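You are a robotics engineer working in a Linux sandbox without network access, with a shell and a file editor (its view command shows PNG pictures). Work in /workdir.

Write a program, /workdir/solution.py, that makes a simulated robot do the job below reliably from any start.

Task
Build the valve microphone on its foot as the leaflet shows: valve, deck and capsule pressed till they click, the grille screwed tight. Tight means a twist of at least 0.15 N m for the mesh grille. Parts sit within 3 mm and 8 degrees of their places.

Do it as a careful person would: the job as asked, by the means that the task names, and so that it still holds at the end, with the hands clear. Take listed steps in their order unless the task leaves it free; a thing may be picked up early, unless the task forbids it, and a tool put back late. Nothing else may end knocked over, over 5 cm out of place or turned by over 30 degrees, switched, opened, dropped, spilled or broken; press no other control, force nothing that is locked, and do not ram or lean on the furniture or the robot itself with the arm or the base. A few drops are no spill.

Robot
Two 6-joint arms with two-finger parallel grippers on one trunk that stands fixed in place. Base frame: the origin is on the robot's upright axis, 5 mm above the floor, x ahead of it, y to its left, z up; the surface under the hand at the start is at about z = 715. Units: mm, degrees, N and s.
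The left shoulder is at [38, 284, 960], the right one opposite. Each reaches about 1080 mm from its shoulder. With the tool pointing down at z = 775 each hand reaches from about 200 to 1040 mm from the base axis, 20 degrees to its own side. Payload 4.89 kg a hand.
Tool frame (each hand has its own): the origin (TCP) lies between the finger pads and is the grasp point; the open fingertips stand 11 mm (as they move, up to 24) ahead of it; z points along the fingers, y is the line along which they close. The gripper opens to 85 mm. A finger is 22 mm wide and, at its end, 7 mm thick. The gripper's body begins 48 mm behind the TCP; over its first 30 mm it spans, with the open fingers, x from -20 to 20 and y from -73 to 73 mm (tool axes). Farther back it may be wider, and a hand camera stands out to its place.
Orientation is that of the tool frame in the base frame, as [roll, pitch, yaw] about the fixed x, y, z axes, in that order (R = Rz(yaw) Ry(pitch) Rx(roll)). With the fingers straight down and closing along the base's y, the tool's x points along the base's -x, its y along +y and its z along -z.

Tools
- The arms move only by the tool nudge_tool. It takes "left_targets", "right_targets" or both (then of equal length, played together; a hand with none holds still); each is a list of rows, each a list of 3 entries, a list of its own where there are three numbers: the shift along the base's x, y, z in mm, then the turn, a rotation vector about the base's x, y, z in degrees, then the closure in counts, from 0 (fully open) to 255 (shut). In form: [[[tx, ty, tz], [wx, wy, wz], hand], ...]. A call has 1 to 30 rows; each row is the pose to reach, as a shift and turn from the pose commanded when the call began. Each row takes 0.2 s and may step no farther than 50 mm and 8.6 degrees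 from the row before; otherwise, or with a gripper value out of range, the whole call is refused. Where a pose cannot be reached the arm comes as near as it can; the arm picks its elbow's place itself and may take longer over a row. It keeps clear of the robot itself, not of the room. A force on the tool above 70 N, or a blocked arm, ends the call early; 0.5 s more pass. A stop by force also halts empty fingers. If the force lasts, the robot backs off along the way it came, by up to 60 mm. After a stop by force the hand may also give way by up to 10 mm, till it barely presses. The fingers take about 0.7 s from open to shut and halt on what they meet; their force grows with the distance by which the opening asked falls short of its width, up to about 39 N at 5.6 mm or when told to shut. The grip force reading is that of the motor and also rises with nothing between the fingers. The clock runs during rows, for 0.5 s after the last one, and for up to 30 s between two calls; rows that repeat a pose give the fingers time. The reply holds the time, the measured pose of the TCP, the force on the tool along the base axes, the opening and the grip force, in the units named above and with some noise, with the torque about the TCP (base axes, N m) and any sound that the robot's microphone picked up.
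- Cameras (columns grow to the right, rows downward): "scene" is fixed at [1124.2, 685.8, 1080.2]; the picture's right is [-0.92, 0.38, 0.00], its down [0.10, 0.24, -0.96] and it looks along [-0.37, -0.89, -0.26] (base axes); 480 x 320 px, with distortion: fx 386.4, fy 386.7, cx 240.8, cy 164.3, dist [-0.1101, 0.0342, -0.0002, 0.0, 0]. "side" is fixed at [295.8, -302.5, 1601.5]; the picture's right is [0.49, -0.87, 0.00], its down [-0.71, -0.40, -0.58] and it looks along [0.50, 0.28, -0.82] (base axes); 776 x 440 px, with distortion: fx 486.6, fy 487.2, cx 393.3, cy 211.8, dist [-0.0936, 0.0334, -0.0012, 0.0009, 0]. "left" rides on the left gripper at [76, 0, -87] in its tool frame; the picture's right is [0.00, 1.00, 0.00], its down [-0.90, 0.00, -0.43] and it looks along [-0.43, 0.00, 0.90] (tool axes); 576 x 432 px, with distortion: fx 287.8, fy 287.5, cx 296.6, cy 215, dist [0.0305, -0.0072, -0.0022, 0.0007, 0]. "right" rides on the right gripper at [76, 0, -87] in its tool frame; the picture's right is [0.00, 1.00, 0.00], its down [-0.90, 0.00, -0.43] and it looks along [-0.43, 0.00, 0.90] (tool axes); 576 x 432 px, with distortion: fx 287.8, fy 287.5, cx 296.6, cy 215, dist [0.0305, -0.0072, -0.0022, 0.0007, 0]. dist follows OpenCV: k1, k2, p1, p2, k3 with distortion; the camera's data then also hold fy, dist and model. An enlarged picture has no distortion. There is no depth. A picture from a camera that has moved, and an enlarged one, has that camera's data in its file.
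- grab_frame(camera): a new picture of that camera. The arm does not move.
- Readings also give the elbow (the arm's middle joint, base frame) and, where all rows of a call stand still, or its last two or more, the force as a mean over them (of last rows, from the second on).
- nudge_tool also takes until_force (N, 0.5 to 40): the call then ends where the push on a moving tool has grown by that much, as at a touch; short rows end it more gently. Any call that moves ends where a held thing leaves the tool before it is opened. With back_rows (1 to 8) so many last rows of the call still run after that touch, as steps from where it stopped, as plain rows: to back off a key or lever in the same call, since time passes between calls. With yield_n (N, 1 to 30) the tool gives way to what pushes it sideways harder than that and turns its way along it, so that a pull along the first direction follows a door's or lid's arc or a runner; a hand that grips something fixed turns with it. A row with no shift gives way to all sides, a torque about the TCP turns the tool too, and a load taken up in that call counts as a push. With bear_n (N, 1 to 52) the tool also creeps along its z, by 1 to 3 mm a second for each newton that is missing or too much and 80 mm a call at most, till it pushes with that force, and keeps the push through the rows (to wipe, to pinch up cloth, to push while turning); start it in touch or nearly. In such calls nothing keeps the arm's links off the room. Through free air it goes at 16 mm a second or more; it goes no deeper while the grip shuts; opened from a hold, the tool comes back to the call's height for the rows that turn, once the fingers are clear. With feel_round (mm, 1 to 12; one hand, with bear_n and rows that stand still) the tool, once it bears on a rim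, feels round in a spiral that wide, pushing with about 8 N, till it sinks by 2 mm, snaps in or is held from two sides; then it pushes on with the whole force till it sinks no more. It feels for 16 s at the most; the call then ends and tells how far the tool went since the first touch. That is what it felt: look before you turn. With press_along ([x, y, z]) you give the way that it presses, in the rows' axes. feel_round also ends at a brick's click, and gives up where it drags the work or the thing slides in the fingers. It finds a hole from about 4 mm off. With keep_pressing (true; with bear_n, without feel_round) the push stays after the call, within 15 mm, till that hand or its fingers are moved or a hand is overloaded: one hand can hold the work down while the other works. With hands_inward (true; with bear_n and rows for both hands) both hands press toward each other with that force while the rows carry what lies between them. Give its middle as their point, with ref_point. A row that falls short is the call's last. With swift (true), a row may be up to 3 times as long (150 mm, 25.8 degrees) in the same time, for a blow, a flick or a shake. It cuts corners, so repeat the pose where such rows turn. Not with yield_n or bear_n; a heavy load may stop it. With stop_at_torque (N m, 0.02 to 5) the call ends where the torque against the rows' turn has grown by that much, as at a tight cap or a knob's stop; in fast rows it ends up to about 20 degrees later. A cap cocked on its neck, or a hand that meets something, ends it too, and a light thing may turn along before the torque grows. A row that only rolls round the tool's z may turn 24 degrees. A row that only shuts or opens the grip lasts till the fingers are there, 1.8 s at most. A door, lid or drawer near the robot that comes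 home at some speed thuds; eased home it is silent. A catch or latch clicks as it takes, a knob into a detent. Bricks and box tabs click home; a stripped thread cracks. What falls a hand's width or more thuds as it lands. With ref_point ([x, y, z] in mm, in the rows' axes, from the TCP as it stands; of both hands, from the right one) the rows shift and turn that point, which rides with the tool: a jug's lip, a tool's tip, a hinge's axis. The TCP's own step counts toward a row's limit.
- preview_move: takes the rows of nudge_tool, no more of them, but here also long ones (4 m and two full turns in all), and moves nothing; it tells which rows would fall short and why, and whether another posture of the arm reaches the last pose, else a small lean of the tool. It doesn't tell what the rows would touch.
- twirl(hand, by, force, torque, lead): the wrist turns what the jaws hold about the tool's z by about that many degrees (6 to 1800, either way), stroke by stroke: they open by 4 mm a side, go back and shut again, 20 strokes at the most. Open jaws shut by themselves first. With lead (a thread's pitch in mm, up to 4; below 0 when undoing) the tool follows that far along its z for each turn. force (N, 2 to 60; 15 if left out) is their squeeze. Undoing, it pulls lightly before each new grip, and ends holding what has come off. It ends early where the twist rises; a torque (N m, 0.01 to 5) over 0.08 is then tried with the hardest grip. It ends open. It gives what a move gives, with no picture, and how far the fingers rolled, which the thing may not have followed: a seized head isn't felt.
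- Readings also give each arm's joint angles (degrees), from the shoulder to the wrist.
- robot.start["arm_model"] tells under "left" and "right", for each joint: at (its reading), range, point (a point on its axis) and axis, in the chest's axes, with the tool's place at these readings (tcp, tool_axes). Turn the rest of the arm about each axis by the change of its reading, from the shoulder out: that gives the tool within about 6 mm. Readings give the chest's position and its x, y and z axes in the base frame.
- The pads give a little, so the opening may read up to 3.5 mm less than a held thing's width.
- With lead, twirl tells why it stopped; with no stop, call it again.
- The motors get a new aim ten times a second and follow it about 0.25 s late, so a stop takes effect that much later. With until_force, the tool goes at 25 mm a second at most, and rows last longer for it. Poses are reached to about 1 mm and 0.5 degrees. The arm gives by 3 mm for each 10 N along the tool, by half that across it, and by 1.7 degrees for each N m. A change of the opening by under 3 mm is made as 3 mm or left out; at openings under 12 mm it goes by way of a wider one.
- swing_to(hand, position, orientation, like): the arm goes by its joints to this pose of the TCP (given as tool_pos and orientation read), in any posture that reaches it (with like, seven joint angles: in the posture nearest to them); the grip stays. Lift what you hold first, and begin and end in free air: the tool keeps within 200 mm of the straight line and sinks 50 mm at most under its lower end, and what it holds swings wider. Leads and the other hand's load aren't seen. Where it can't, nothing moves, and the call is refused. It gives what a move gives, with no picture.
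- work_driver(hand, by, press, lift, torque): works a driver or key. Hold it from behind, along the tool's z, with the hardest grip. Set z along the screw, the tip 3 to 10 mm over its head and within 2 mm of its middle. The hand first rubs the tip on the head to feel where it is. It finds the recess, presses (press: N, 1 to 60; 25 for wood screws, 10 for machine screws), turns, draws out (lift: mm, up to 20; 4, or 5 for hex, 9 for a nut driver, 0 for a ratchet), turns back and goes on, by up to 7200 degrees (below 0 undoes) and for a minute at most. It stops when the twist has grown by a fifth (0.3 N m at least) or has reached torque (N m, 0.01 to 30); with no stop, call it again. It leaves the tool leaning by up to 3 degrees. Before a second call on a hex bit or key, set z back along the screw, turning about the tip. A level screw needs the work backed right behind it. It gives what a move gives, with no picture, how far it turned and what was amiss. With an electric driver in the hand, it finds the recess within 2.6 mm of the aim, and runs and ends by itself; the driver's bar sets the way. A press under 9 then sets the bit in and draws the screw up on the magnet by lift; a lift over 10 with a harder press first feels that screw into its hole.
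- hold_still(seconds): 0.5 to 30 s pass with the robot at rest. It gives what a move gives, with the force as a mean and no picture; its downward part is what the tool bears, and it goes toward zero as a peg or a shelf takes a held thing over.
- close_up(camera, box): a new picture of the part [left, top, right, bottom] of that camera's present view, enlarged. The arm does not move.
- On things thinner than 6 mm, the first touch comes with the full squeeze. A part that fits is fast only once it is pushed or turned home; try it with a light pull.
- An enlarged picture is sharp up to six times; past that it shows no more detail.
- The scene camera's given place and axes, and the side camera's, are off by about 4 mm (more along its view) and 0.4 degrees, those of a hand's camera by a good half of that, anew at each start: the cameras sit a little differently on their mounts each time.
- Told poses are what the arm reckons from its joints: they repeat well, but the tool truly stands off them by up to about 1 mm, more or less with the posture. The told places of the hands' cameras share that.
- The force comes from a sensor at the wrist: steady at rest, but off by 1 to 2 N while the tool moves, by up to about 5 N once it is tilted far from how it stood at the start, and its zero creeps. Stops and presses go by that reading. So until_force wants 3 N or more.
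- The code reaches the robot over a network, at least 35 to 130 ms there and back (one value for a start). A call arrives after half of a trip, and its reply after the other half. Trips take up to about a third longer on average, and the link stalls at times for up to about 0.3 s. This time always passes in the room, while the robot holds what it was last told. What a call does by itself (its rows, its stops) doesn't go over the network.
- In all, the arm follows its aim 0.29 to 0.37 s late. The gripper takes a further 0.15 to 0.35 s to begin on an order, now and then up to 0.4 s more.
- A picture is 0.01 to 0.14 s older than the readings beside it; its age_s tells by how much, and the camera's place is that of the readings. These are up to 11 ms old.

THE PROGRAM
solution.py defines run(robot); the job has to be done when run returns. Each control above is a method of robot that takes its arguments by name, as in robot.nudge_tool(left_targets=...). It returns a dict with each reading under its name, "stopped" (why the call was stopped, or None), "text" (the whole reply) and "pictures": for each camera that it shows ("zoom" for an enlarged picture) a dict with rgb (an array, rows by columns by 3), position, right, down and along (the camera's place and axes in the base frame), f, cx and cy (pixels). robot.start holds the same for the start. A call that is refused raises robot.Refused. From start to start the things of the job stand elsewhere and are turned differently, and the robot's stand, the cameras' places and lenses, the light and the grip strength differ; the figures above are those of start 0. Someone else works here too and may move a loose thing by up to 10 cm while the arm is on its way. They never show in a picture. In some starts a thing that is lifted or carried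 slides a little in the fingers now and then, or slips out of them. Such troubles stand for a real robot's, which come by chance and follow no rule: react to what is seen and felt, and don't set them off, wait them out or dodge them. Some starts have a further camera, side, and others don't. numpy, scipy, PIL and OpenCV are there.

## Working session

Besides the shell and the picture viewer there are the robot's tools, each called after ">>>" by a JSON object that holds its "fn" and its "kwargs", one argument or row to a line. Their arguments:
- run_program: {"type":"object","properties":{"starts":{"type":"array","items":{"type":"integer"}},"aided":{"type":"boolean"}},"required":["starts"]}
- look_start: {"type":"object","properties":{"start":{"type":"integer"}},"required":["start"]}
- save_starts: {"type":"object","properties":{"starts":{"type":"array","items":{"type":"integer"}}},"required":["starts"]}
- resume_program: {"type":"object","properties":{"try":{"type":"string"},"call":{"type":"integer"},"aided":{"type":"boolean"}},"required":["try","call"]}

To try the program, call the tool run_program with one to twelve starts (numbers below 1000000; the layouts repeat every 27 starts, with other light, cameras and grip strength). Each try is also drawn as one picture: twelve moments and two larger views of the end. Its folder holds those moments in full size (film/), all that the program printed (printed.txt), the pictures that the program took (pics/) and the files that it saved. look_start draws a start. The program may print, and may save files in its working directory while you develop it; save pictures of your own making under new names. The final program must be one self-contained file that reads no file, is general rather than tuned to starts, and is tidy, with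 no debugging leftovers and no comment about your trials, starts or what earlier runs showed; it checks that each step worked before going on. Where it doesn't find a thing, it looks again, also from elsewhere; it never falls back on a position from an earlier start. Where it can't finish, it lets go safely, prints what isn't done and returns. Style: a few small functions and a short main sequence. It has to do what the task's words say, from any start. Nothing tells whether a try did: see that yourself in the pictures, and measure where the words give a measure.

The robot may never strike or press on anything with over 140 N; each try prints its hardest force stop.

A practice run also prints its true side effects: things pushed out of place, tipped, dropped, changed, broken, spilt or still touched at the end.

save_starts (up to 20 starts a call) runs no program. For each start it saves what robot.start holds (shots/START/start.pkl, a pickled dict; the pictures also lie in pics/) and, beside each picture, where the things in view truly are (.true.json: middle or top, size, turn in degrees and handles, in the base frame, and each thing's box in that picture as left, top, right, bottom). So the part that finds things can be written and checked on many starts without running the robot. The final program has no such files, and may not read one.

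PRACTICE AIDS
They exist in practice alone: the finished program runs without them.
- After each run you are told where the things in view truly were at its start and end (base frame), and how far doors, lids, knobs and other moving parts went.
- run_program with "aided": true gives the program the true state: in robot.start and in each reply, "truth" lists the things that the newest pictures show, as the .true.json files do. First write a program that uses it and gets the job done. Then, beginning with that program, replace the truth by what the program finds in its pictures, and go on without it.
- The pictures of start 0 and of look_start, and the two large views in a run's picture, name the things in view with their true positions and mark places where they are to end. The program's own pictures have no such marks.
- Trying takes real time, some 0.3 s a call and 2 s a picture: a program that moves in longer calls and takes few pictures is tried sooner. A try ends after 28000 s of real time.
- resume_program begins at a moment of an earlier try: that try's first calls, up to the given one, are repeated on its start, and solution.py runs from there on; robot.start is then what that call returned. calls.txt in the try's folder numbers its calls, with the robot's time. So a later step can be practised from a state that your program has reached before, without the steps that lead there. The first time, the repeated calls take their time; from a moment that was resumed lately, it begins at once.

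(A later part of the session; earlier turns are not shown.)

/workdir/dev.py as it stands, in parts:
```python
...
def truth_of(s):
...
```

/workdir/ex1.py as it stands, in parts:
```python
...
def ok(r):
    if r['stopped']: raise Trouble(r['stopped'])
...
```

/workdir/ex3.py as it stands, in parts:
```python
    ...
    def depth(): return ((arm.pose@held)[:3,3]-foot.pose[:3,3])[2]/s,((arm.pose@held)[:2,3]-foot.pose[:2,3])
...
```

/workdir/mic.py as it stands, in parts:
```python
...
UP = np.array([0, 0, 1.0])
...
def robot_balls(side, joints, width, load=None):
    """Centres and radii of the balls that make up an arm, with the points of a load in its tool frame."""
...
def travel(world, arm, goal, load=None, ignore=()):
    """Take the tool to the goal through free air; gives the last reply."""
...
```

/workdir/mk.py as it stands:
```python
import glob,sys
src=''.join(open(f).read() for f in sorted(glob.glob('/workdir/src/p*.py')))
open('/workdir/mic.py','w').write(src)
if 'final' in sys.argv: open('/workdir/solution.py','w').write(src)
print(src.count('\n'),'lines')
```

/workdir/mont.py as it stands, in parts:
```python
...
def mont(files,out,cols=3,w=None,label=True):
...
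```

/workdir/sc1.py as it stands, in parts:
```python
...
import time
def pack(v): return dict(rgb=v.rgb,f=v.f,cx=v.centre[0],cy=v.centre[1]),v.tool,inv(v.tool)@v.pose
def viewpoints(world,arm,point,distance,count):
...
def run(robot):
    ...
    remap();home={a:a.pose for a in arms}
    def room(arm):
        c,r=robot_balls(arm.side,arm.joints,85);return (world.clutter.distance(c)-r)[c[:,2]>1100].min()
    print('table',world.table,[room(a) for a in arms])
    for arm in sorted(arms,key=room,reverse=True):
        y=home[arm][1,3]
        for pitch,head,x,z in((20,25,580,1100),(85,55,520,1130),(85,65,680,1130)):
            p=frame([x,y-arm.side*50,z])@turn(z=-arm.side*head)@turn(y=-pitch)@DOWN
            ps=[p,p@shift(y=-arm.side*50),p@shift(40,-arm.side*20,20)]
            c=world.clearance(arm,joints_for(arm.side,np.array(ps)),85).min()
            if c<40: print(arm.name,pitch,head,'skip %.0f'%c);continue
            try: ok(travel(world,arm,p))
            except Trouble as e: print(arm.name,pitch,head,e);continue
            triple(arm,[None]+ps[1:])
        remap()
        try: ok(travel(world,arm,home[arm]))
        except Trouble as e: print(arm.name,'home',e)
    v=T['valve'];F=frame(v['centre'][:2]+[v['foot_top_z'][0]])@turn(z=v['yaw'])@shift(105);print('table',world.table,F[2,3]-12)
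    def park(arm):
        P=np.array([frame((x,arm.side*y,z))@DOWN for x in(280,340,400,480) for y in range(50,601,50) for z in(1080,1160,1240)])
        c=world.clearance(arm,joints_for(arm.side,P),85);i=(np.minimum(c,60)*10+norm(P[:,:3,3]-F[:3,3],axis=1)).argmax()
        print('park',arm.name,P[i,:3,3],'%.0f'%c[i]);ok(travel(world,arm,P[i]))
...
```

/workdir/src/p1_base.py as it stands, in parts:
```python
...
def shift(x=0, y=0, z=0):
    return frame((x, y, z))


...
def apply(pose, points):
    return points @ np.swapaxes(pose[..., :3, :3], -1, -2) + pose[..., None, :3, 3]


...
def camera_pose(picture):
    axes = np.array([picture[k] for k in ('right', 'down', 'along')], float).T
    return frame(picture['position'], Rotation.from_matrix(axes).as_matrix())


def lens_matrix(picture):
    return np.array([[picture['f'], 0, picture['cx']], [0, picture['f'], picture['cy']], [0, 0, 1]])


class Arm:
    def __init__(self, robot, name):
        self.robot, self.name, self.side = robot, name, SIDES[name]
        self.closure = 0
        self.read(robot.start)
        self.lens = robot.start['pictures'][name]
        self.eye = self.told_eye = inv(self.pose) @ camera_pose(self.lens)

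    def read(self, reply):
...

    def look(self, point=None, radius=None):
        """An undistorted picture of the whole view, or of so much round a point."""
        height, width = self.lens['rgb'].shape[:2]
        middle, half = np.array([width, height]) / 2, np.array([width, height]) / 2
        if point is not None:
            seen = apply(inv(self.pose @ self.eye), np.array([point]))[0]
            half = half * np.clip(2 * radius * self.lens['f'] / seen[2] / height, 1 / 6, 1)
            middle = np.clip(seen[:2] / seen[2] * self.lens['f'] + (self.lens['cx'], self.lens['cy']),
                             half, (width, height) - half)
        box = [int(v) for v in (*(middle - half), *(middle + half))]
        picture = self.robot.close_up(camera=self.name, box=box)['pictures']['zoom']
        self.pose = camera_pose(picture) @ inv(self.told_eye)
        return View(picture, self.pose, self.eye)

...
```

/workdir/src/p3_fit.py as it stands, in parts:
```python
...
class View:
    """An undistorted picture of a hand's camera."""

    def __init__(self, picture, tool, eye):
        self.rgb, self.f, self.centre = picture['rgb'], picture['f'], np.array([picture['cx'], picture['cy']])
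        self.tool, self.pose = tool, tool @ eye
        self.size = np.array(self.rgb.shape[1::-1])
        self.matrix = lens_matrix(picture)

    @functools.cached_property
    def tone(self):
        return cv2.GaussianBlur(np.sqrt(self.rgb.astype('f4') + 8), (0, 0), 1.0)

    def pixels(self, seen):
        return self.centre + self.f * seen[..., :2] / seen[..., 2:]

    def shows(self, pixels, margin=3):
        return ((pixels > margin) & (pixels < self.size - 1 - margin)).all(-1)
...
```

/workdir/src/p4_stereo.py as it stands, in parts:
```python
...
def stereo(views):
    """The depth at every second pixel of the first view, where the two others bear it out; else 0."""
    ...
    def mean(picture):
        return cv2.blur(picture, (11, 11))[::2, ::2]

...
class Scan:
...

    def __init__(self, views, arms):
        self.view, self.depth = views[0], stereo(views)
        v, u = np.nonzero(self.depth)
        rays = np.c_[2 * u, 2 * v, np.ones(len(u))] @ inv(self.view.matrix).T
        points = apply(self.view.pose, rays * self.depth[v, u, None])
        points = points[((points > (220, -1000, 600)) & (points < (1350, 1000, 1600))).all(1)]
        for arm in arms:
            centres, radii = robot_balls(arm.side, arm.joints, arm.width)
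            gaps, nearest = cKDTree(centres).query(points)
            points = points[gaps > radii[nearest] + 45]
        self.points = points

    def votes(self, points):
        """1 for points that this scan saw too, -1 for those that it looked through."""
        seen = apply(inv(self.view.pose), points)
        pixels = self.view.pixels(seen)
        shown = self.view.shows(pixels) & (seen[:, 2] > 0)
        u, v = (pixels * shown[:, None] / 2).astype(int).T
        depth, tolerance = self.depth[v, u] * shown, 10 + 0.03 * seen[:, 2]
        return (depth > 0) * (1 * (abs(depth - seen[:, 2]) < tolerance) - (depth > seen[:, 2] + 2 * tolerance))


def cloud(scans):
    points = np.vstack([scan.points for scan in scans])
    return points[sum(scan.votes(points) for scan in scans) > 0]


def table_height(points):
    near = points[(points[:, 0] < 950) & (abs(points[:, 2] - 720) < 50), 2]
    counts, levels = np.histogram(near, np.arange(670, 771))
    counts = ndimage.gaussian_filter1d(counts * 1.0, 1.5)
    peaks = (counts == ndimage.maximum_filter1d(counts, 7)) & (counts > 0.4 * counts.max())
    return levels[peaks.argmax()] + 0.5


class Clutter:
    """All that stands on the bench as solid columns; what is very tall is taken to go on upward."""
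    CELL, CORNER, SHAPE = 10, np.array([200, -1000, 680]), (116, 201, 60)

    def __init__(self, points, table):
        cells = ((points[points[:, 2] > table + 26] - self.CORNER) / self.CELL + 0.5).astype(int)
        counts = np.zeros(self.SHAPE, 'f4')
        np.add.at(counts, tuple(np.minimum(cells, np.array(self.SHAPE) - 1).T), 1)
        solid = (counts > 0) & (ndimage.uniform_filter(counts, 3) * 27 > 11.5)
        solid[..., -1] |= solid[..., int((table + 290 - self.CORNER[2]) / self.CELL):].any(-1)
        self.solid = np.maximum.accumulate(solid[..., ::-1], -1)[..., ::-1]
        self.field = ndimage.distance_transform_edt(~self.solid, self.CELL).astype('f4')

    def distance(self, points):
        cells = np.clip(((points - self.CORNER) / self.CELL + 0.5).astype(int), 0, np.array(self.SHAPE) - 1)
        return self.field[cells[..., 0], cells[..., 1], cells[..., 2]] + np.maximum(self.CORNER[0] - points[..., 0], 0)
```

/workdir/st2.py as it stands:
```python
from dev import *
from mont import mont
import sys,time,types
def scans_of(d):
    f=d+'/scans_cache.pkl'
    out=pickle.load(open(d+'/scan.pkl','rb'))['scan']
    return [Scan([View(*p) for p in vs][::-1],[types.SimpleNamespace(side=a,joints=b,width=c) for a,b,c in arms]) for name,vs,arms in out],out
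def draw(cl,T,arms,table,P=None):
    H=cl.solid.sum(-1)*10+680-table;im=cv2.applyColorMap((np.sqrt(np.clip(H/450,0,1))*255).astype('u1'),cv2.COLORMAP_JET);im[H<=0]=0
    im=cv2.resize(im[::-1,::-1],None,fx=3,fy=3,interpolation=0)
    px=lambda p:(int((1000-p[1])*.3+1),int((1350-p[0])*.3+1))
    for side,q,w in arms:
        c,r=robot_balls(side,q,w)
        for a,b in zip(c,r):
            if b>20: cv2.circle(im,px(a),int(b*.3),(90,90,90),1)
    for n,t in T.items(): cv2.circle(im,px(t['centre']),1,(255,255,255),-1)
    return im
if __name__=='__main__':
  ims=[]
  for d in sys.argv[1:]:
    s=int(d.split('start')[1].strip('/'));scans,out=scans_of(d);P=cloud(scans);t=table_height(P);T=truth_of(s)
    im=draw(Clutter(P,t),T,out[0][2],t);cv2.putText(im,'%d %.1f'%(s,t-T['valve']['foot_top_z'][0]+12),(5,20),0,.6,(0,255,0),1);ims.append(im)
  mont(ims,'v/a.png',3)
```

View /workdir/v/a.png

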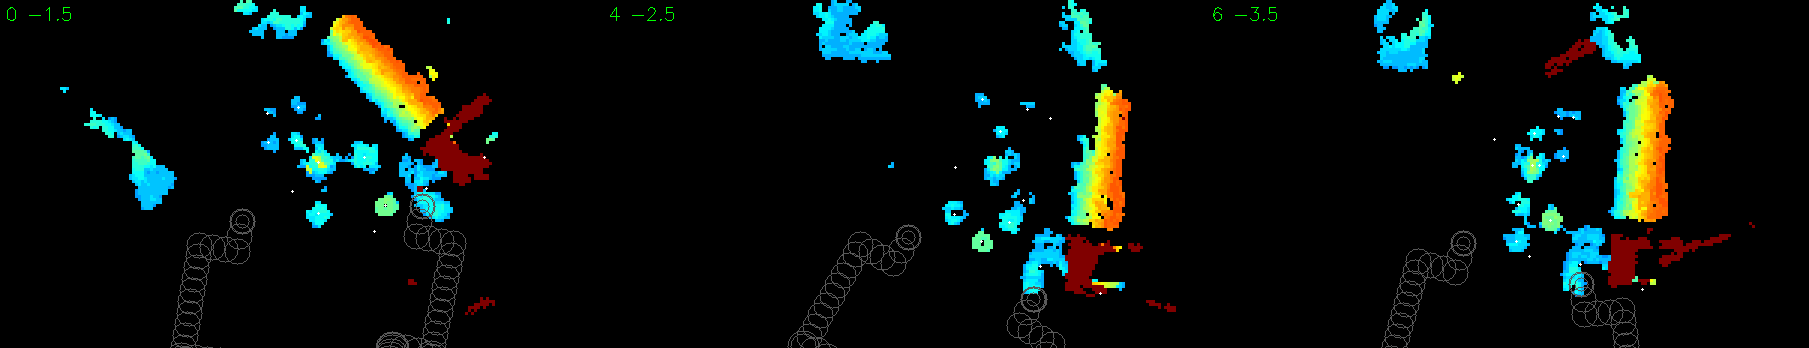

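View /workdir/v/b.png

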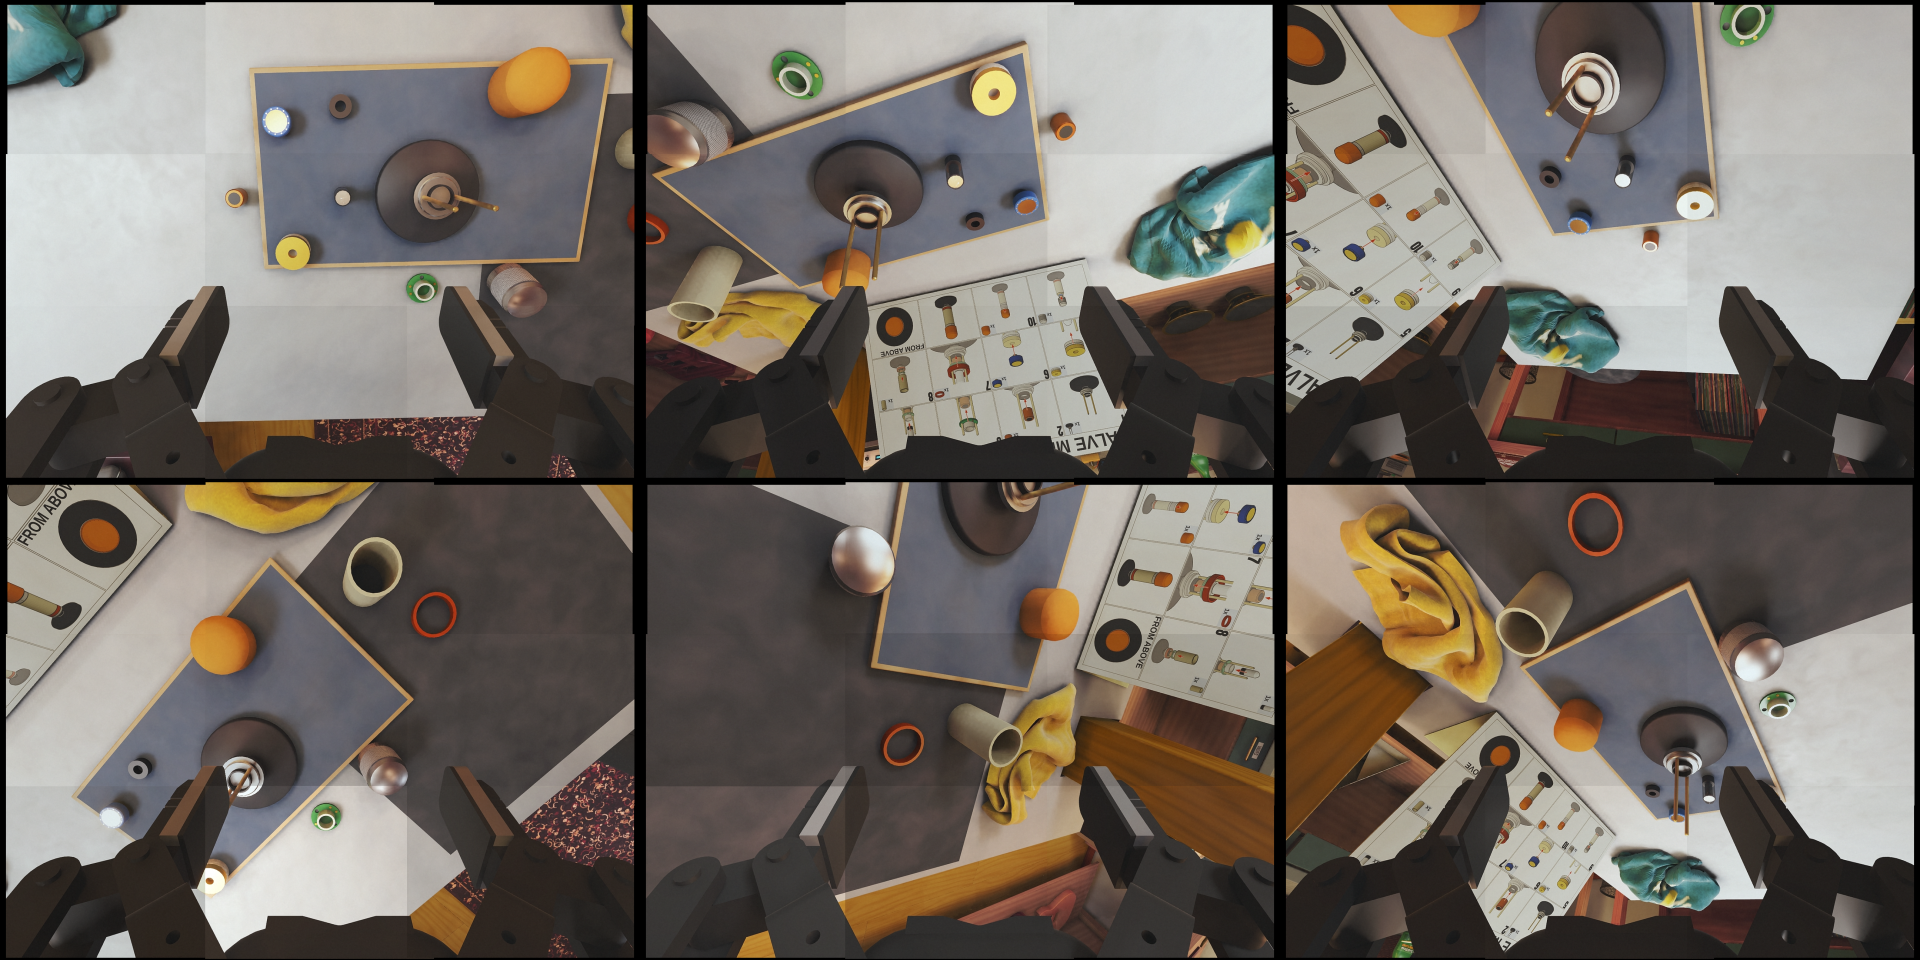

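```bash
cd /workdir && python3 - <<'E'
p='/workdir/src/p1_base.py';s=open(p).read()
s=s[:s.index("    def look(self")]+'''    def photograph(self, box):
        picture = self.robot.close_up(camera=self.name, box=[int(v) for v in box])['pictures']['zoom']
        self.pose = camera_pose(picture) @ inv(self.told_eye)
        return View(picture['rgb'], lens_matrix(picture), self.pose, self.eye)

    def look(self, point=None, radius=None):
        """An undistorted picture of the whole view, or of so much round a point."""
        size = np.array(self.lens['rgb'].shape[1::-1])
        middle, half = size / 2, size / 2
        if point is not None:
            seen = lens_matrix(self.lens) @ apply(inv(self.pose @ self.eye), np.array([point]))[0]
            half = half * np.clip(2 * radius * self.lens['f'] / seen[2] / size[1], 1 / 6, 1)
            middle = np.clip(seen[:2] / seen[2], half, size - half)
        return self.photograph([*(middle - half), *(middle + half)])

    def look_closely(self):
        """The view above the fingers at three times the size, put together from enlarged pictures."""
        whole, size = self.look(), np.array(self.lens['rgb'].shape[1::-1])
        enlarge, shape = np.diag([3.0, 3, 1]), (3 * whole.size[0], 2 * whole.size[1])
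        rgb = cv2.warpAffine(whole.rgb, enlarge[:2], shape, borderMode=cv2.BORDER_REPLICATE)
        for corner in itertools.product((0, 0.32, 0.64), (0, 0.32)):
            tile = self.photograph([*(size * corner), *(size * np.add(corner, 0.36))])
            warp = (enlarge @ whole.matrix @ inv(tile.matrix))[:2]
            inside = cv2.warpAffine(np.ones(tile.size[::-1], 'u1'), warp, shape, flags=cv2.INTER_NEAREST) > 0
            patch = cv2.warpAffine(tile.rgb, warp, shape, borderMode=cv2.BORDER_REPLICATE)[inside]
            rgb[inside] = np.minimum(patch * (rgb[inside].mean(0) / patch.mean(0)), 255)
        return View(rgb, enlarge @ whole.matrix, self.pose, self.eye)
'''
open(p,'w').write(s)
p='/workdir/src/p3_fit.py';s=open(p).read()
a=s.index("    def __init__(self, picture, tool, eye)");b=s.index("    @functools.cached_property")
s=s[:a]+'''    def __init__(self, rgb, matrix, tool, eye):
        self.rgb, self.matrix, self.tool, self.eye = rgb, matrix, tool, eye
        self.f, self.centre, self.size = matrix[0, 0], matrix[:2, 2], np.array(rgb.shape[1::-1])

    @property
    def pose(self):
        return self.tool @ self.eye

'''+s[b:]
open(p,'w').write(s)
p='/workdir/src/p4_stereo.py';s=open(p).read()
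a=s.index("    def __init__(self, views, arms)");b=s.index("    def votes")
s=s[:a]+'''    def __init__(self, views, arms):
        self.view, self.depth = views[0], stereo(views)
        for arm in arms:
            centres, radii = robot_balls(arm.side, arm.joints, arm.width)
            for seen, radius in zip(apply(inv(self.view.pose), centres), radii):
                if seen[2] > 2 * radius and norm(seen) > 200:
                    size = self.view.f * (radius + 20) * norm(seen) / seen[2] ** 2
                    cv2.circle(self.depth, (self.view.pixels(seen) / 2).astype(int).tolist(), int(size / 2) + 3, 0, -1)
        v, u = np.nonzero(self.depth)
        rays = np.c_[2 * u, 2 * v, np.ones(len(u))] @ inv(self.view.matrix).T
        points = apply(self.view.pose, rays * self.depth[v, u, None])
        self.points = points[((points > (220, -1000, 600)) & (points < (1350, 1000, 1500))).all(1)]

'''+s[b:]
s=s.replace("""        solid[..., -1] |=""","""        groups = ndimage.label(ndimage.maximum_filter(solid, (3, 3, 7)))[0]
        solid &= np.isin(groups, groups[..., :int((table + 100 - self.CORNER[2]) / self.CELL)])
        solid[..., -1] |=""")
s=s.replace("(116, 201, 60)","(116, 201, 83)")
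open(p,'w').write(s)
s=open('/workdir/sc1.py').read()
s=s.replace("return dict(rgb=v.rgb,f=v.f,cx=v.centre[0],cy=v.centre[1]),v.tool,inv(v.tool)@v.pose","return v.rgb,v.matrix,v.tool,v.eye")
s=s.replace("ps=[p,p@shift(y=-arm.side*50),p@shift(40,-arm.side*20,20)]","b=1.4 if pitch>50 else 1;ps=[p@shift(y=arm.side*25*b),p@shift(-40*b,0,-20*b),p@shift(y=-arm.side*25*b)]")
s=s.replace("try: ok(travel(world,arm,p))\n            except Trouble as e: print(arm.name,pitch","try: ok(travel(world,arm,ps[0]))\n            except Trouble as e: print(arm.name,pitch")
s=s.replace("range(50,601,50)","range(50,451,50)")
open('/workdir/sc1.py','w').write(s)
E
python3 mk.py; rm -rf runs/01[678]_*; df -h /workdir | tail -1; free -m
```

```text
695 lines
/dev/vda        252G  3.0G   79G   4% /
               total        used        free      shared  buff/cache   available
Mem:            3984         341        3590          13         275        3643
Swap:              0           0           0
```

>>> {"fn": "run_program", "kwargs": {
  "starts": [0,1,2,3,4,5,6,7,8,9]
}}

```text
start 0: the program ran to its end; ended at 94 s after 97 calls; force stops 0; side effects: none; picture: runs/019_start0/film.png
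truly, at the start (base frame, mm): transformer can middle [974.0, 111.0, 727.0], turned -136.0 degrees; round circuit card middle [714.0, 28.0, 723.0], turned -38.0 degrees; trim ring middle [582.0, -246.0, 721.0], turned 54.0 degrees; body tube middle [667.0, -282.0, 760.0], turned 162.0 degrees; foam windscreen middle [829.0, -211.0, 755.0], turned -53.0 degrees; miniature valve middle [884.0, 16.0, 751.0], turned -134.0 degrees; capsule deck middle [877.0, 109.0, 736.0], turned 45.0 degrees; microphone capsule middle [996.0, 10.0, 737.0], turned 98.0 degrees; mesh grille middle [641.0, -57.0, 747.0], turned 158.0 degrees; coiled lead middle [828.0, -610.0, 1125.0], turned -44.0 degrees; yellow duster middle [724.0, -417.0, 733.0], its own corners [[660.0, -485.0, 716.0], [721.0, -399.0, 716.0], [838.0, -393.0, 716.0], [715.0, -520.0, 716.0]], 30% lying open; microphone foot middle [813.0, -59.0, 799.0], turned -134.0 degrees
truly, at the end (base frame, mm): transformer can middle [974.0, 111.0, 727.0], turned -136.0 degrees; round circuit card middle [714.0, 28.0, 723.0], turned -38.0 degrees; trim ring middle [582.0, -246.0, 721.0], turned 54.0 degrees; body tube middle [667.0, -282.0, 760.0], turned 162.0 degrees; foam windscreen middle [829.0, -211.0, 755.0], turned -53.0 degrees; miniature valve middle [884.0, 16.0, 751.0], turned -134.0 degrees; capsule deck middle [877.0, 109.0, 736.0], turned 45.0 degrees; microphone capsule middle [996.0, 10.0, 737.0], turned 98.0 degrees; mesh grille middle [641.0, -57.0, 747.0], turned 158.0 degrees; microphone foot middle [813.0, -59.0, 799.0], turned -134.0 degrees; yellow duster middle [724.0, -417.0, 733.0], its own corners [[660.0, -485.0, 716.0], [721.0, -399.0, 716.0], [838.0, -393.0, 716.0], [715.0, -520.0, 716.0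]], 30% lying open; microphone job board middle [831.0, -76.0, 721.0], turned -134.0 degrees
pads 0.96
pads 0.90
table 712.5 [np.float64(370.3135070800781), np.float64(362.4969787597656)]
left 85 65 skip -99
right 85 55 skip -99
right 85 65 skip -99
table 714.5 715.0
park left [ 280.  450. 1240.] 184
park right [ 280. -450. 1240.] 103
views [127, 161]

start 1: the program ran to its end; ended at 80 s after 87 calls; force stops 0; side effects: none; picture: runs/019_start1/film.png
truly, at the start (base frame, mm): transformer can middle [813.0, 197.0, 737.0], turned -19.0 degrees; round circuit card middle [833.0, -6.0, 745.0], turned 118.0 degrees; trim ring middle [636.0, 220.0, 731.0], turned -92.0 degrees; body tube middle [629.0, 13.0, 779.0], turned -67.0 degrees; foam windscreen middle [574.0, 105.0, 752.0], turned 130.0 degrees; miniature valve middle [933.0, 96.0, 761.0], turned -178.0 degrees; capsule deck middle [958.0, -65.0, 735.0], turned 86.0 degrees; microphone capsule middle [919.0, 235.0, 736.0], turned 61.0 degrees; mesh grille middle [659.0, 107.0, 763.0], turned -98.0 degrees; coiled lead middle [454.0, -313.0, 1136.0], turned -88.0 degrees; yellow duster middle [514.0, -102.0, 744.0], its own corners [[421.0, -106.0, 727.0], [525.0, -87.0, 727.0], [613.0, -164.0, 727.0], [436.0, -170.0, 727.0]], 30% lying open
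truly, at the end (base frame, mm): transformer can middle [813.0, 197.0, 737.0], turned -19.0 degrees; round circuit card middle [833.0, -6.0, 745.0], turned 118.0 degrees; trim ring middle [636.0, 220.0, 731.0], turned -92.0 degrees; body tube middle [629.0, 13.0, 779.0], turned -67.0 degrees; foam windscreen middle [574.0, 105.0, 752.0], turned 130.0 degrees; miniature valve middle [933.0, 96.0, 761.0], turned -178.0 degrees; capsule deck middle [958.0, -65.0, 735.0], turned 86.0 degrees; microphone capsule middle [919.0, 235.0, 736.0], turned 61.0 degrees; mesh grille middle [659.0, 107.0, 763.0], turned -98.0 degrees; coiled lead middle [450.0, -314.0, 1136.0], turned -88.0 degrees; yellow duster middle [514.0, -102.0, 744.0], its own corners [[421.0, -106.0, 727.0], [525.0, -87.0, 727.0], [613.0, -164.0, 727.0], [436.0, -170.0, 727.0]], 30% lying open; microphone foot middle [827.0, 92.0, 804.0], turned -178.0 degrees; microphone job board middle [828.0, 68.0, 732.0], turned -178.0 degrees; capsule holder middle [938.0, -1.0, 744.0], turned -178.0 degrees; microphone leaflet middle [930.0, -258.0, 859.0], turned -179.0 degrees
pads 0.95
pads 0.90
table 722.5 [np.float64(395.07879638671875), np.float64(207.40328979492188)]
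left 85 55 skip -99
left 85 65 skip -99
right 20 25 stopped in row 6 (right hand): the arm was blocked (forearm on something outside); the commanded pose is now the measured one
right 85 55 stopped in row 3 (right hand): the arm was blocked (forearm on something outside); the commanded pose is now the measured one
right 85 65 stopped in row 2 (right hand): the arm was blocked (forearm on something outside); the commanded pose is now the measured one
table 722.5 727.0
park left [ 280.  450. 1240.] 176
park right [ 280. -450. 1240.] 103
views [160, 116]

start 2: the program ran to its end; ended at 89 s after 102 calls; force stops 0; side effects: none; picture: runs/019_start2/film.png
truly, at the start (base frame, mm): transformer can middle [950.0, 403.0, 727.0], turned 88.0 degrees; round circuit card middle [825.0, 444.0, 731.0], turned 58.0 degrees; trim ring middle [659.0, 118.0, 733.0], turned 88.0 degrees; body tube middle [797.0, -22.0, 757.0], turned -81.0 degrees; foam windscreen middle [869.0, 133.0, 754.0], turned -94.0 degrees; miniature valve middle [773.0, 329.0, 750.0], turned -94.0 degrees; capsule deck middle [636.0, 278.0, 725.0], turned -41.0 degrees; microphone capsule middle [954.0, 306.0, 726.0], turned -149.0 degrees; mesh grille middle [713.0, -22.0, 741.0], turned -88.0 degrees; microphone foot middle [767.0, 225.0, 792.0], turned -94.0 degrees; capsule holder middle [876.0, 323.0, 734.0], turned -94.0 degrees; microphone job board middle [792.0, 223.0, 723.0], turned -94.0 degrees
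truly, at the end (base frame, mm): transformer can middle [950.0, 403.0, 727.0], turned 88.0 degrees; round circuit card middle [825.0, 444.0, 731.0], turned 58.0 degrees; trim ring middle [659.0, 118.0, 733.0], turned 88.0 degrees; body tube middle [797.0, -22.0, 757.0], turned -81.0 degrees; foam windscreen middle [869.0, 133.0, 754.0], turned -94.0 degrees; miniature valve middle [773.0, 329.0, 750.0], turned -94.0 degrees; capsule deck middle [636.0, 278.0, 725.0], turned -41.0 degrees; microphone capsule middle [954.0, 306.0, 726.0], turned -149.0 degrees; mesh grille middle [713.0, -22.0, 741.0], turned -88.0 degrees; microphone foot middle [767.0, 225.0, 792.0], turned -94.0 degrees; microphone job board middle [792.0, 223.0, 723.0], turned -94.0 degrees; capsule holder middle [876.0, 323.0, 734.0], turned -94.0 degrees; yellow duster middle [928.0, -107.0, 734.0], its own corners [[923.0, -201.0, 718.0], [915.0, -95.0, 718.0], [1001.0, -15.0, 718.0], [988.0, -192.0, 718.0]], 30% lying open
pads 0.95
pads 0.96
table 712.5 [np.float64(287.32867431640625), np.float64(367.7993469238281)]
left 85 55 skip -99
left 85 65 skip -99
table 712.5 717.0
park left [ 280.  450. 1240.] 186
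park right [ 280. -450. 1240.] 101
views [170, 107]

start 3: the program ran to its end; ended at 83 s after 87 calls; force stops 1, the hardest at 88 N; side effects: none; picture: runs/019_start3/film.png
truly, at the start (base frame, mm): transformer can middle [679.0, -178.0, 737.0], turned -49.0 degrees; round circuit card middle [740.0, 140.0, 738.0], turned 80.0 degrees; trim ring middle [591.0, 90.0, 743.0], turned -126.0 degrees; body tube middle [506.0, -44.0, 769.0], turned 90.0 degrees; foam windscreen middle [664.0, -79.0, 764.0], turned 154.0 degrees; miniature valve middle [874.0, 36.0, 761.0], turned -174.0 degrees; capsule deck middle [945.0, 78.0, 747.0], turned 35.0 degrees; microphone capsule middle [888.0, -99.0, 748.0], turned -89.0 degrees; mesh grille middle [509.0, 50.0, 751.0], turned 100.0 degrees; coiled lead middle [423.0, -408.0, 1135.0], turned -84.0 degrees; yellow duster middle [468.0, -193.0, 743.0], its own corners [[375.0, -204.0, 726.0], [477.0, -178.0, 726.0], [571.0, -248.0, 726.0], [394.0, -267.0, 726.0]], 30% lying open; microphone foot middle [766.0, 24.0, 807.0], turned -174.0 degrees
truly, at the end (base frame, mm): transformer can middle [679.0, -178.0, 737.0], turned -49.0 degrees; round circuit card middle [740.0, 140.0, 738.0], turned 80.0 degrees; trim ring middle [591.0, 90.0, 743.0], turned -126.0 degrees; body tube middle [506.0, -44.0, 769.0], turned 90.0 degrees; foam windscreen middle [664.0, -79.0, 764.0], turned 154.0 degrees; miniature valve middle [874.0, 36.0, 761.0], turned -174.0 degrees; capsule deck middle [945.0, 78.0, 747.0], turned 35.0 degrees; microphone capsule middle [888.0, -99.0, 748.0], turned -89.0 degrees; mesh grille middle [509.0, 50.0, 751.0], turned 100.0 degrees; coiled lead middle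 [423.0, -408.0, 1135.0], turned -84.0 degrees; yellow duster middle [468.0, -193.0, 743.0], its own corners [[375.0, -204.0, 726.0], [477.0, -178.0, 726.0], [571.0, -248.0, 726.0], [394.0, -267.0, 726.0]], 30% lying open; microphone foot middle [766.0, 24.0, 807.0], turned -174.0 degrees; microphone job board middle [769.0, -2.0, 731.0], turned -174.0 degrees; microphone leaflet middle [852.0, -329.0, 858.0], turned -175.0 degrees; capsule holder middle [885.0, -67.0, 743.0], turned -174.0 degrees
pads 0.90
pads 0.89
table 722.5 [np.float64(508.30390625), np.float64(203.00933837890625)]
left 85 55 skip -99
left 85 65 skip -99
right 20 25 stopped in row 4 (right hand): the arm was blocked (forearm on something outside); the commanded pose is now the measured one
right 85 55 stopped in row 3 (right hand): the arm was blocked (forearm on something outside); the commanded pose is now the measured one
right 85 65 stopped in row 2 (right hand): the arm was blocked (forearm on something outside); the commanded pose is now the measured one
table 722.5 725.0
park left [ 280.  450. 1240.] 176
park right [ 280. -450. 1240.] 103
stopped in row 6 (right hand): the force on the tool passed its limit at 88 N (the readings are from after the stop); the commanded pose is now the measured one
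views [162, 159]

start 4: the program ran to its end; ended at 98 s after 98 calls; force stops 0; side effects: none; picture: runs/019_start4/film.png
truly, at the start (base frame, mm): transformer can middle [958.0, -489.0, 733.0], turned -7.0 degrees; round circuit card middle [796.0, -172.0, 729.0], turned 115.0 degrees; trim ring middle [684.0, -398.0, 740.0], turned 102.0 degrees; body tube middle [548.0, -258.0, 765.0], turned -103.0 degrees; foam windscreen middle [639.0, -167.0, 749.0], turned 94.0 degrees; miniature valve middle [915.0, -320.0, 757.0], turned 174.0 degrees; capsule deck middle [1023.0, -261.0, 744.0], turned 25.0 degrees; microphone capsule middle [989.0, -411.0, 744.0], turned -7.0 degrees; mesh grille middle [613.0, -351.0, 760.0], turned 111.0 degrees; coiled lead middle [376.0, -654.0, 1132.0], turned -96.0 degrees; yellow duster middle [466.0, -454.0, 740.0], its own corners [[373.0, -445.0, 723.0], [479.0, -441.0, 723.0], [555.0, -530.0, 723.0], [379.0, -510.0, 723.0]], 30% lying open
truly, at the end (base frame, mm): transformer can middle [958.0, -489.0, 733.0], turned -7.0 degrees; round circuit card middle [796.0, -172.0, 729.0], turned 115.0 degrees; trim ring middle [684.0, -398.0, 740.0], turned 102.0 degrees; body tube middle [548.0, -258.0, 765.0], turned -103.0 degrees; foam windscreen middle [639.0, -167.0, 749.0], turned 94.0 degrees; miniature valve middle [915.0, -320.0, 757.0], turned 174.0 degrees; capsule deck middle [1023.0, -261.0, 744.0], turned 25.0 degrees; microphone capsule middle [989.0, -411.0, 744.0], turned -7.0 degrees; mesh grille middle [613.0, -351.0, 760.0], turned 111.0 degrees; yellow duster middle [466.0, -454.0, 740.0], its own corners [[373.0, -445.0, 723.0], [479.0, -441.0, 723.0], [555.0, -530.0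, 723.0], [379.0, -510.0, 723.0]], 30% lying open; microphone foot middle [804.0, -308.0, 803.0], turned 174.0 degrees; microphone job board middle [802.0, -332.0, 728.0], turned 174.0 degrees; coiled lead middle [376.0, -654.0, 1132.0], turned -96.0 degrees
pads 0.93
pads 0.88
table 718.5 [np.float64(390.9950256347656), np.float64(158.11534118652344)]
right 20 25 skip 8
right 85 55 skip -99
right 85 65 skip -99
table 718.5 722.0
park left [ 280.  450. 1240.] 160
park right [ 280.  -50. 1240.] 180
views [4, 113]

start 5: the program ran to its end; ended at 109 s after 109 calls; force stops 0; side effects: none; picture: runs/019_start5/film.png
truly, at the start (base frame, mm): transformer can middle [925.0, 124.0, 736.0], turned -77.0 degrees; round circuit card middle [1081.0, 325.0, 728.0], turned -33.0 degrees; trim ring middle [660.0, 278.0, 718.0], turned 33.0 degrees; body tube middle [783.0, 117.0, 765.0], turned -102.0 degrees; foam windscreen middle [876.0, 98.0, 750.0], turned -136.0 degrees; miniature valve middle [940.0, 305.0, 747.0], turned -136.0 degrees; capsule deck middle [821.0, 336.0, 729.0], turned -111.0 degrees; microphone capsule middle [1020.0, 452.0, 723.0], turned -102.0 degrees; mesh grille middle [605.0, 71.0, 738.0], turned 111.0 degrees; yellow duster middle [761.0, -122.0, 731.0], its own corners [[695.0, -188.0, 714.0], [760.0, -104.0, 714.0], [877.0, -102.0, 714.0], [749.0, -225.0, 715.0]], 30% lying open; coiled lead middle [858.0, -320.0, 1124.0], turned -46.0 degrees
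truly, at the end (base frame, mm): transformer can middle [925.0, 124.0, 736.0], turned -77.0 degrees; round circuit card middle [1081.0, 325.0, 728.0], turned -33.0 degrees; trim ring middle [660.0, 278.0, 718.0], turned 33.0 degrees; body tube middle [783.0, 117.0, 765.0], turned -102.0 degrees; foam windscreen middle [876.0, 98.0, 750.0], turned -136.0 degrees; miniature valve middle [940.0, 305.0, 747.0], turned -136.0 degrees; capsule deck middle [821.0, 336.0, 729.0], turned -111.0 degrees; microphone capsule middle [1020.0, 452.0, 723.0], turned -102.0 degrees; mesh grille middle [605.0, 71.0, 738.0], turned 111.0 degrees; microphone foot middle [865.0, 231.0, 789.0], turned -136.0 degrees; microphone job board middle [882.0, 214.0, 719.0], turned -136.0 degrees; yellow duster middle [761.0, -122.0, 731.0], its own corners [[695.0, -188.0, 714.0], [760.0, -104.0, 714.0], [877.0, -102.0, 714.0], [749.0, -225.0, 715.0]], 30% lying open
pads 0.93
pads 0.81
table 710.5 [np.float64(437.3468322753906), np.float64(340.4866943359375)]
left 85 65 skip -99
table 711.5 713.0
park left [ 280.  450. 1240.] 186
park right [ 280. -450. 1240.] 102
views [163, 54]

start 6: the program ran to its end; ended at 93 s after 97 calls; force stops 0; side effects: none; picture: runs/019_start6/film.png
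truly, at the start (base frame, mm): transformer can middle [966.0, -173.0, 752.0], turned -83.0 degrees; round circuit card middle [962.0, -222.0, 749.0], turned -167.0 degrees; trim ring middle [498.0, -75.0, 734.0], turned -8.0 degrees; body tube middle [620.0, -146.0, 782.0], turned 153.0 degrees; foam windscreen middle [672.0, -38.0, 767.0], turned 104.0 degrees; miniature valve middle [910.0, -92.0, 764.0], turned 177.0 degrees; capsule deck middle [890.0, 43.0, 738.0], turned -170.0 degrees; microphone capsule middle [832.0, -189.0, 751.0], turned 1.0 degrees; mesh grille middle [550.0, -33.0, 753.0], turned 86.0 degrees; coiled lead middle [390.0, -450.0, 1139.0], turned -93.0 degrees; yellow duster middle [471.0, -245.0, 747.0], its own corners [[377.0, -241.0, 730.0], [483.0, -232.0, 730.0], [563.0, -318.0, 730.0], [386.0, -306.0, 730.0]], 30% lying open; microphone foot middle [802.0, -85.0, 807.0], turned 177.0 degrees; microphone job board middle [801.0, -109.0, 736.0], turned 177.0 degrees
truly, at the end (base frame, mm): transformer can middle [966.0, -173.0, 752.0], turned -83.0 degrees; round circuit card middle [962.0, -222.0, 749.0], turned -167.0 degrees; trim ring middle [498.0, -75.0, 734.0], turned -8.0 degrees; body tube middle [620.0, -146.0, 782.0], turned 153.0 degrees; foam windscreen middle [672.0, -38.0, 767.0], turned 104.0 degrees; miniature valve middle [910.0, -92.0, 764.0], turned 177.0 degrees; capsule deck middle [890.0, 43.0, 738.0], turned -170.0 degrees; microphone capsule middle [832.0, -189.0, 751.0], turned 1.0 degrees; mesh grille middle [550.0, -33.0, 753.0], turned 86.0 degrees; coiled lead middle [390.0, -450.0, 1139.0], turned -93.0 degrees; yellow duster middle [471.0, -245.0, 747.0], its own corners [[377.0, -241.0, 730.0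], [483.0, -232.0, 730.0], [563.0, -318.0, 730.0], [386.0, -306.0, 730.0]], 30% lying open; microphone foot middle [802.0, -85.0, 807.0], turned 177.0 degrees; microphone job board middle [801.0, -109.0, 736.0], turned 177.0 degrees
pads 0.86
pads 0.94
table 725.5 [np.float64(327.1558837890625), np.float64(54.498756408691406)]
right 20 25 skip -46
right 85 55 skip -99
right 85 65 skip -99
table 725.5 730.0
park left [ 280.  450. 1240.] 172
park right [ 280. -450. 1240.] 103
views [122, 0]

start 7: the program ran to its end; ended at 99 s after 108 calls; force stops 0; side effects: none; picture: runs/019_start7/film.png
truly, at the start (base frame, mm): transformer can middle [757.0, 416.0, 731.0], turned -156.0 degrees; round circuit card middle [937.0, 546.0, 727.0], turned -47.0 degrees; trim ring middle [639.0, 235.0, 734.0], turned 94.0 degrees; body tube middle [766.0, 122.0, 774.0], turned 159.0 degrees; foam windscreen middle [856.0, 158.0, 758.0], turned -132.0 degrees; miniature valve middle [901.0, 371.0, 755.0], turned -132.0 degrees; capsule deck middle [1038.0, 304.0, 741.0], turned 82.0 degrees; microphone capsule middle [950.0, 129.0, 729.0], turned -111.0 degrees; mesh grille middle [654.0, 98.0, 745.0], turned 176.0 degrees; yellow duster middle [753.0, -67.0, 737.0], its own corners [[692.0, -138.0, 720.0], [750.0, -50.0, 720.0], [867.0, -40.0, 720.0], [748.0, -171.0, 720.0]], 30% lying open; coiled lead middle [864.0, -258.0, 1130.0], turned -42.0 degrees
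truly, at the end (base frame, mm): transformer can middle [757.0, 416.0, 731.0], turned -156.0 degrees; round circuit card middle [937.0, 546.0, 727.0], turned -47.0 degrees; trim ring middle [639.0, 235.0, 734.0], turned 94.0 degrees; body tube middle [766.0, 122.0, 774.0], turned 159.0 degrees; foam windscreen middle [856.0, 158.0, 758.0], turned -132.0 degrees; miniature valve middle [901.0, 371.0, 755.0], turned -132.0 degrees; capsule deck middle [1038.0, 304.0, 741.0], turned 82.0 degrees; microphone capsule middle [950.0, 129.0, 729.0], turned -111.0 degrees; mesh grille middle [654.0, 98.0, 745.0], turned 176.0 degrees; yellow duster middle [753.0, -67.0, 737.0], its own corners [[692.0, -138.0, 720.0], [750.0, -50.0, 720.0], [867.0, -40.0, 720.0], [748.0, -171.0, 720.0]], 30% lying open; microphone foot middle [831.0, 293.0, 800.0], turned -132.0 degrees; coiled lead middle [864.0, -258.0, 1130.0], turned -42.0 degrees; microphone job board middle [851.0, 276.0, 726.0], turned -132.0 degrees
pads 0.95
pads 0.93
table 716.5 [np.float64(433.6346740722656), np.float64(325.2701721191406)]
left 85 65 skip -99
table 716.5 720.0
park left [ 280.   50. 1240.] 103
park right [ 280. -450. 1240.] 170
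views [171, 5]

start 8: the program ran to its end; ended at 102 s after 103 calls; force stops 0; side effects: none; picture: runs/019_start8/film.png
truly, at the start (base frame, mm): transformer can middle [865.0, -214.0, 725.0], turned -35.0 degrees; round circuit card middle [914.0, 26.0, 733.0], turned -69.0 degrees; trim ring middle [521.0, -26.0, 719.0], turned -4.0 degrees; body tube middle [565.0, -302.0, 736.0], turned 140.0 degrees; foam windscreen middle [669.0, -200.0, 751.0], turned -168.0 degrees; miniature valve middle [807.0, 16.0, 748.0], turned -131.0 degrees; capsule deck middle [968.0, -19.0, 735.0], turned 9.0 degrees; microphone capsule middle [866.0, 144.0, 723.0], turned 89.0 degrees; mesh grille middle [454.0, -116.0, 738.0], turned 112.0 degrees; coiled lead middle [776.0, -618.0, 1124.0], turned -41.0 degrees; yellow duster middle [663.0, -429.0, 732.0], its own corners [[602.0, -501.0, 715.0], [660.0, -411.0, 715.0], [776.0, -400.0, 715.0], [659.0, -533.0, 715.0]], 30% lying open; microphone foot middle [735.0, -67.0, 789.0], turned -131.0 degrees
truly, at the end (base frame, mm): transformer can middle [865.0, -214.0, 725.0], turned -35.0 degrees; round circuit card middle [914.0, 26.0, 733.0], turned -69.0 degrees; trim ring middle [521.0, -26.0, 719.0], turned -4.0 degrees; body tube middle [565.0, -302.0, 736.0], turned 140.0 degrees; foam windscreen middle [669.0, -200.0, 751.0], turned -168.0 degrees; miniature valve middle [807.0, 16.0, 748.0], turned -131.0 degrees; capsule deck middle [968.0, -19.0, 735.0], turned 9.0 degrees; microphone capsule middle [866.0, 144.0, 723.0], turned 89.0 degrees; mesh grille middle [454.0, -116.0, 738.0], turned 112.0 degrees; microphone foot middle [735.0, -67.0, 789.0], turned -131.0 degrees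; microphone job board middle [755.0, -84.0, 720.0], turned -131.0 degrees; yellow duster middle [663.0, -429.0, 732.0], its own corners [[602.0, -501.0, 715.0], [660.0, -411.0, 715.0], [776.0, -400.0, 715.0], [659.0, -533.0, 715.0]], 30% lying open
pads 0.93
pads 0.92
table 723.5 [np.float64(389.62451171875), np.float64(312.2530822753906)]
right 85 55 skip -99
right 85 65 skip -99
table 714.5 715.0
park left [ 280.  450. 1240.] 184
park right [ 280. -450. 1240.] 103
views [161, 172]

start 9: the program ran to its end; ended at 94 s after 102 calls; force stops 0; side effects: none; picture: runs/019_start9/film.png
truly, at the start (base frame, mm): transformer can middle [970.0, -68.0, 733.0], turned -158.0 degrees; round circuit card middle [642.0, -23.0, 717.0], turned -133.0 degrees; trim ring middle [621.0, -397.0, 715.0], turned -156.0 degrees; body tube middle [648.0, -274.0, 761.0], turned 172.0 degrees; foam windscreen middle [755.0, -263.0, 747.0], turned -132.0 degrees; miniature valve middle [806.0, -53.0, 743.0], turned -132.0 degrees; capsule deck middle [834.0, -171.0, 731.0], turned -117.0 degrees; microphone capsule middle [924.0, 6.0, 724.0], turned 138.0 degrees; mesh grille middle [557.0, -132.0, 734.0], turned 24.0 degrees; microphone foot middle [736.0, -131.0, 784.0], turned -132.0 degrees; microphone job board middle [754.0, -148.0, 717.0], turned -132.0 degrees; yellow duster middle [657.0, -491.0, 728.0], its own corners [[596.0, -562.0, 711.0], [654.0, -473.0, 711.0], [771.0, -463.0, 711.0], [652.0, -595.0, 711.0]], 30% lying open; coiled lead middle [768.0, -681.0, 1121.0], turned -42.0 degrees; capsule holder middle [878.0, -117.0, 727.0], turned -132.0 degrees
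truly, at the end (base frame, mm): transformer can middle [970.0, -68.0, 733.0], turned -158.0 degrees; round circuit card middle [642.0, -23.0, 717.0], turned -133.0 degrees; trim ring middle [621.0, -397.0, 715.0], turned -156.0 degrees; body tube middle [648.0, -274.0, 761.0], turned 172.0 degrees; foam windscreen middle [755.0, -263.0, 747.0], turned -132.0 degrees; miniature valve middle [806.0, -53.0, 743.0], turned -132.0 degrees; capsule deck middle [834.0, -171.0, 731.0], turned -117.0 degrees; microphone capsule middle [924.0, 6.0, 724.0], turned 138.0 degrees; mesh grille middle [557.0, -132.0, 734.0], turned 24.0 degrees; yellow duster middle [657.0, -491.0, 728.0], its own corners [[596.0, -562.0, 711.0], [654.0, -473.0, 711.0], [771.0, -463.0, 711.0], [652.0, -595.0, 711.0]], 30% lying open; coiled lead middle [768.0, -681.0, 1121.0], turned -42.0 degrees; microphone foot middle [736.0, -131.0, 784.0], turned -132.0 degrees; microphone job board middle [754.0, -148.0, 717.0], turned -132.0 degrees; capsule holder middle [878.0, -117.0, 727.0], turned -132.0 degrees; microphone leaflet middle [1054.0, -313.0, 843.0], turned -132.0 degrees
pads 0.96
pads 0.94
table 705.5 [np.float64(334.73675537109375), np.float64(303.2572326660156)]
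right 85 55 skip -99
right 85 65 skip -99
table 721.5 711.0
park left [ 280.  450. 1240.] 176
park right [ 280. -450. 1240.] 103
views [155, 172]
```

```bash
cd /workdir
python3 - <<'E'
p='/workdir/src/p4_stereo.py';s=open(p).read()
s=s[:s.index("class Clutter")]+'''class Clutter:
    """All that stands on the bench, as solid columns. One whose top was not seen is taken to go on upward."""
    CELL, CORNER, SHAPE = 10, np.array([200, -1000, 680]), (116, 201, 83)

    def __init__(self, points, table, scans):
        counts = np.zeros(self.SHAPE, 'f4')
        np.add.at(counts, self.cells(points[points[:, 2] > table + 28]), 1)
        solid = (counts > 0) & (ndimage.uniform_filter(counts, 3) * 27 > 11.5)
        groups = ndimage.label(ndimage.maximum_filter(solid, (3, 3, 9)))[0]
        levels = self.CORNER[2] + self.CELL * np.arange(self.SHAPE[2])
        tops = (levels * (solid & np.isin(groups, groups[..., levels < table + 100]))).max(-1)
        high = np.argwhere(tops > table + 110)
        feet = np.c_[self.CORNER[:2] + self.CELL * high, tops[tuple(high.T)]]
        above = (feet[:, None] + UP * np.arange(20, 200, 10)[:, None]).reshape(-1, 3)
        seen_through = sum(scan.votes(above) < 0 for scan in scans).reshape(-1, 18).sum(1) > 2
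        tops[tuple(high[~seen_through].T)] = levels[-1]
        self.towers = self.CORNER[:2] + self.CELL * np.argwhere(tops > table + 300)
        self.solid, self.margin = levels <= tops[..., None], 0
        self.field = ndimage.distance_transform_edt(~self.solid, self.CELL).astype('f4')

    def cells(self, points):
        cells = np.clip(((points - self.CORNER) / self.CELL + 0.5).astype(int), 0, np.array(self.SHAPE) - 1)
        return tuple(np.moveaxis(cells, -1, 0))

    def distance(self, points):
        return self.field[self.cells(points)] + np.maximum(self.CORNER[0] - points[..., 0], 0) - self.margin
'''
open(p,'w').write(s)
s=open('/workdir/st2.py').read()
s=s[:s.index("if __name__")]+'''if __name__=='__main__':
  ims=[]
  for d in sys.argv[1:]:
    s=int(d.split('start')[1].strip('/'));scans,out=scans_of(d);T=truth_of(s)
    for sc in (scans[:2],[x for x,o in zip(scans,out) if o[0]=='left' or x is scans[1]]):
      P=cloud(sc);t=table_height(P)
      im=draw(Clutter(P,t,sc),T,out[0][2],t)[:,100:-20].copy();cv2.putText(im,'%d n%d %.1f'%(s,len(sc),t-T['valve']['foot_top_z'][0]+12),(5,20),0,.6,(0,255,0),1);ims.append(im)
  mont(ims,'v/a.png',4)
'''
open('/workdir/st2.py','w').write(s)
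E
python3 mk.py; time python3 st2.py runs/019_start?
```

```text
703 lines
real	0m50.757s
user	0m44.775s
sys	0m7.817s
```

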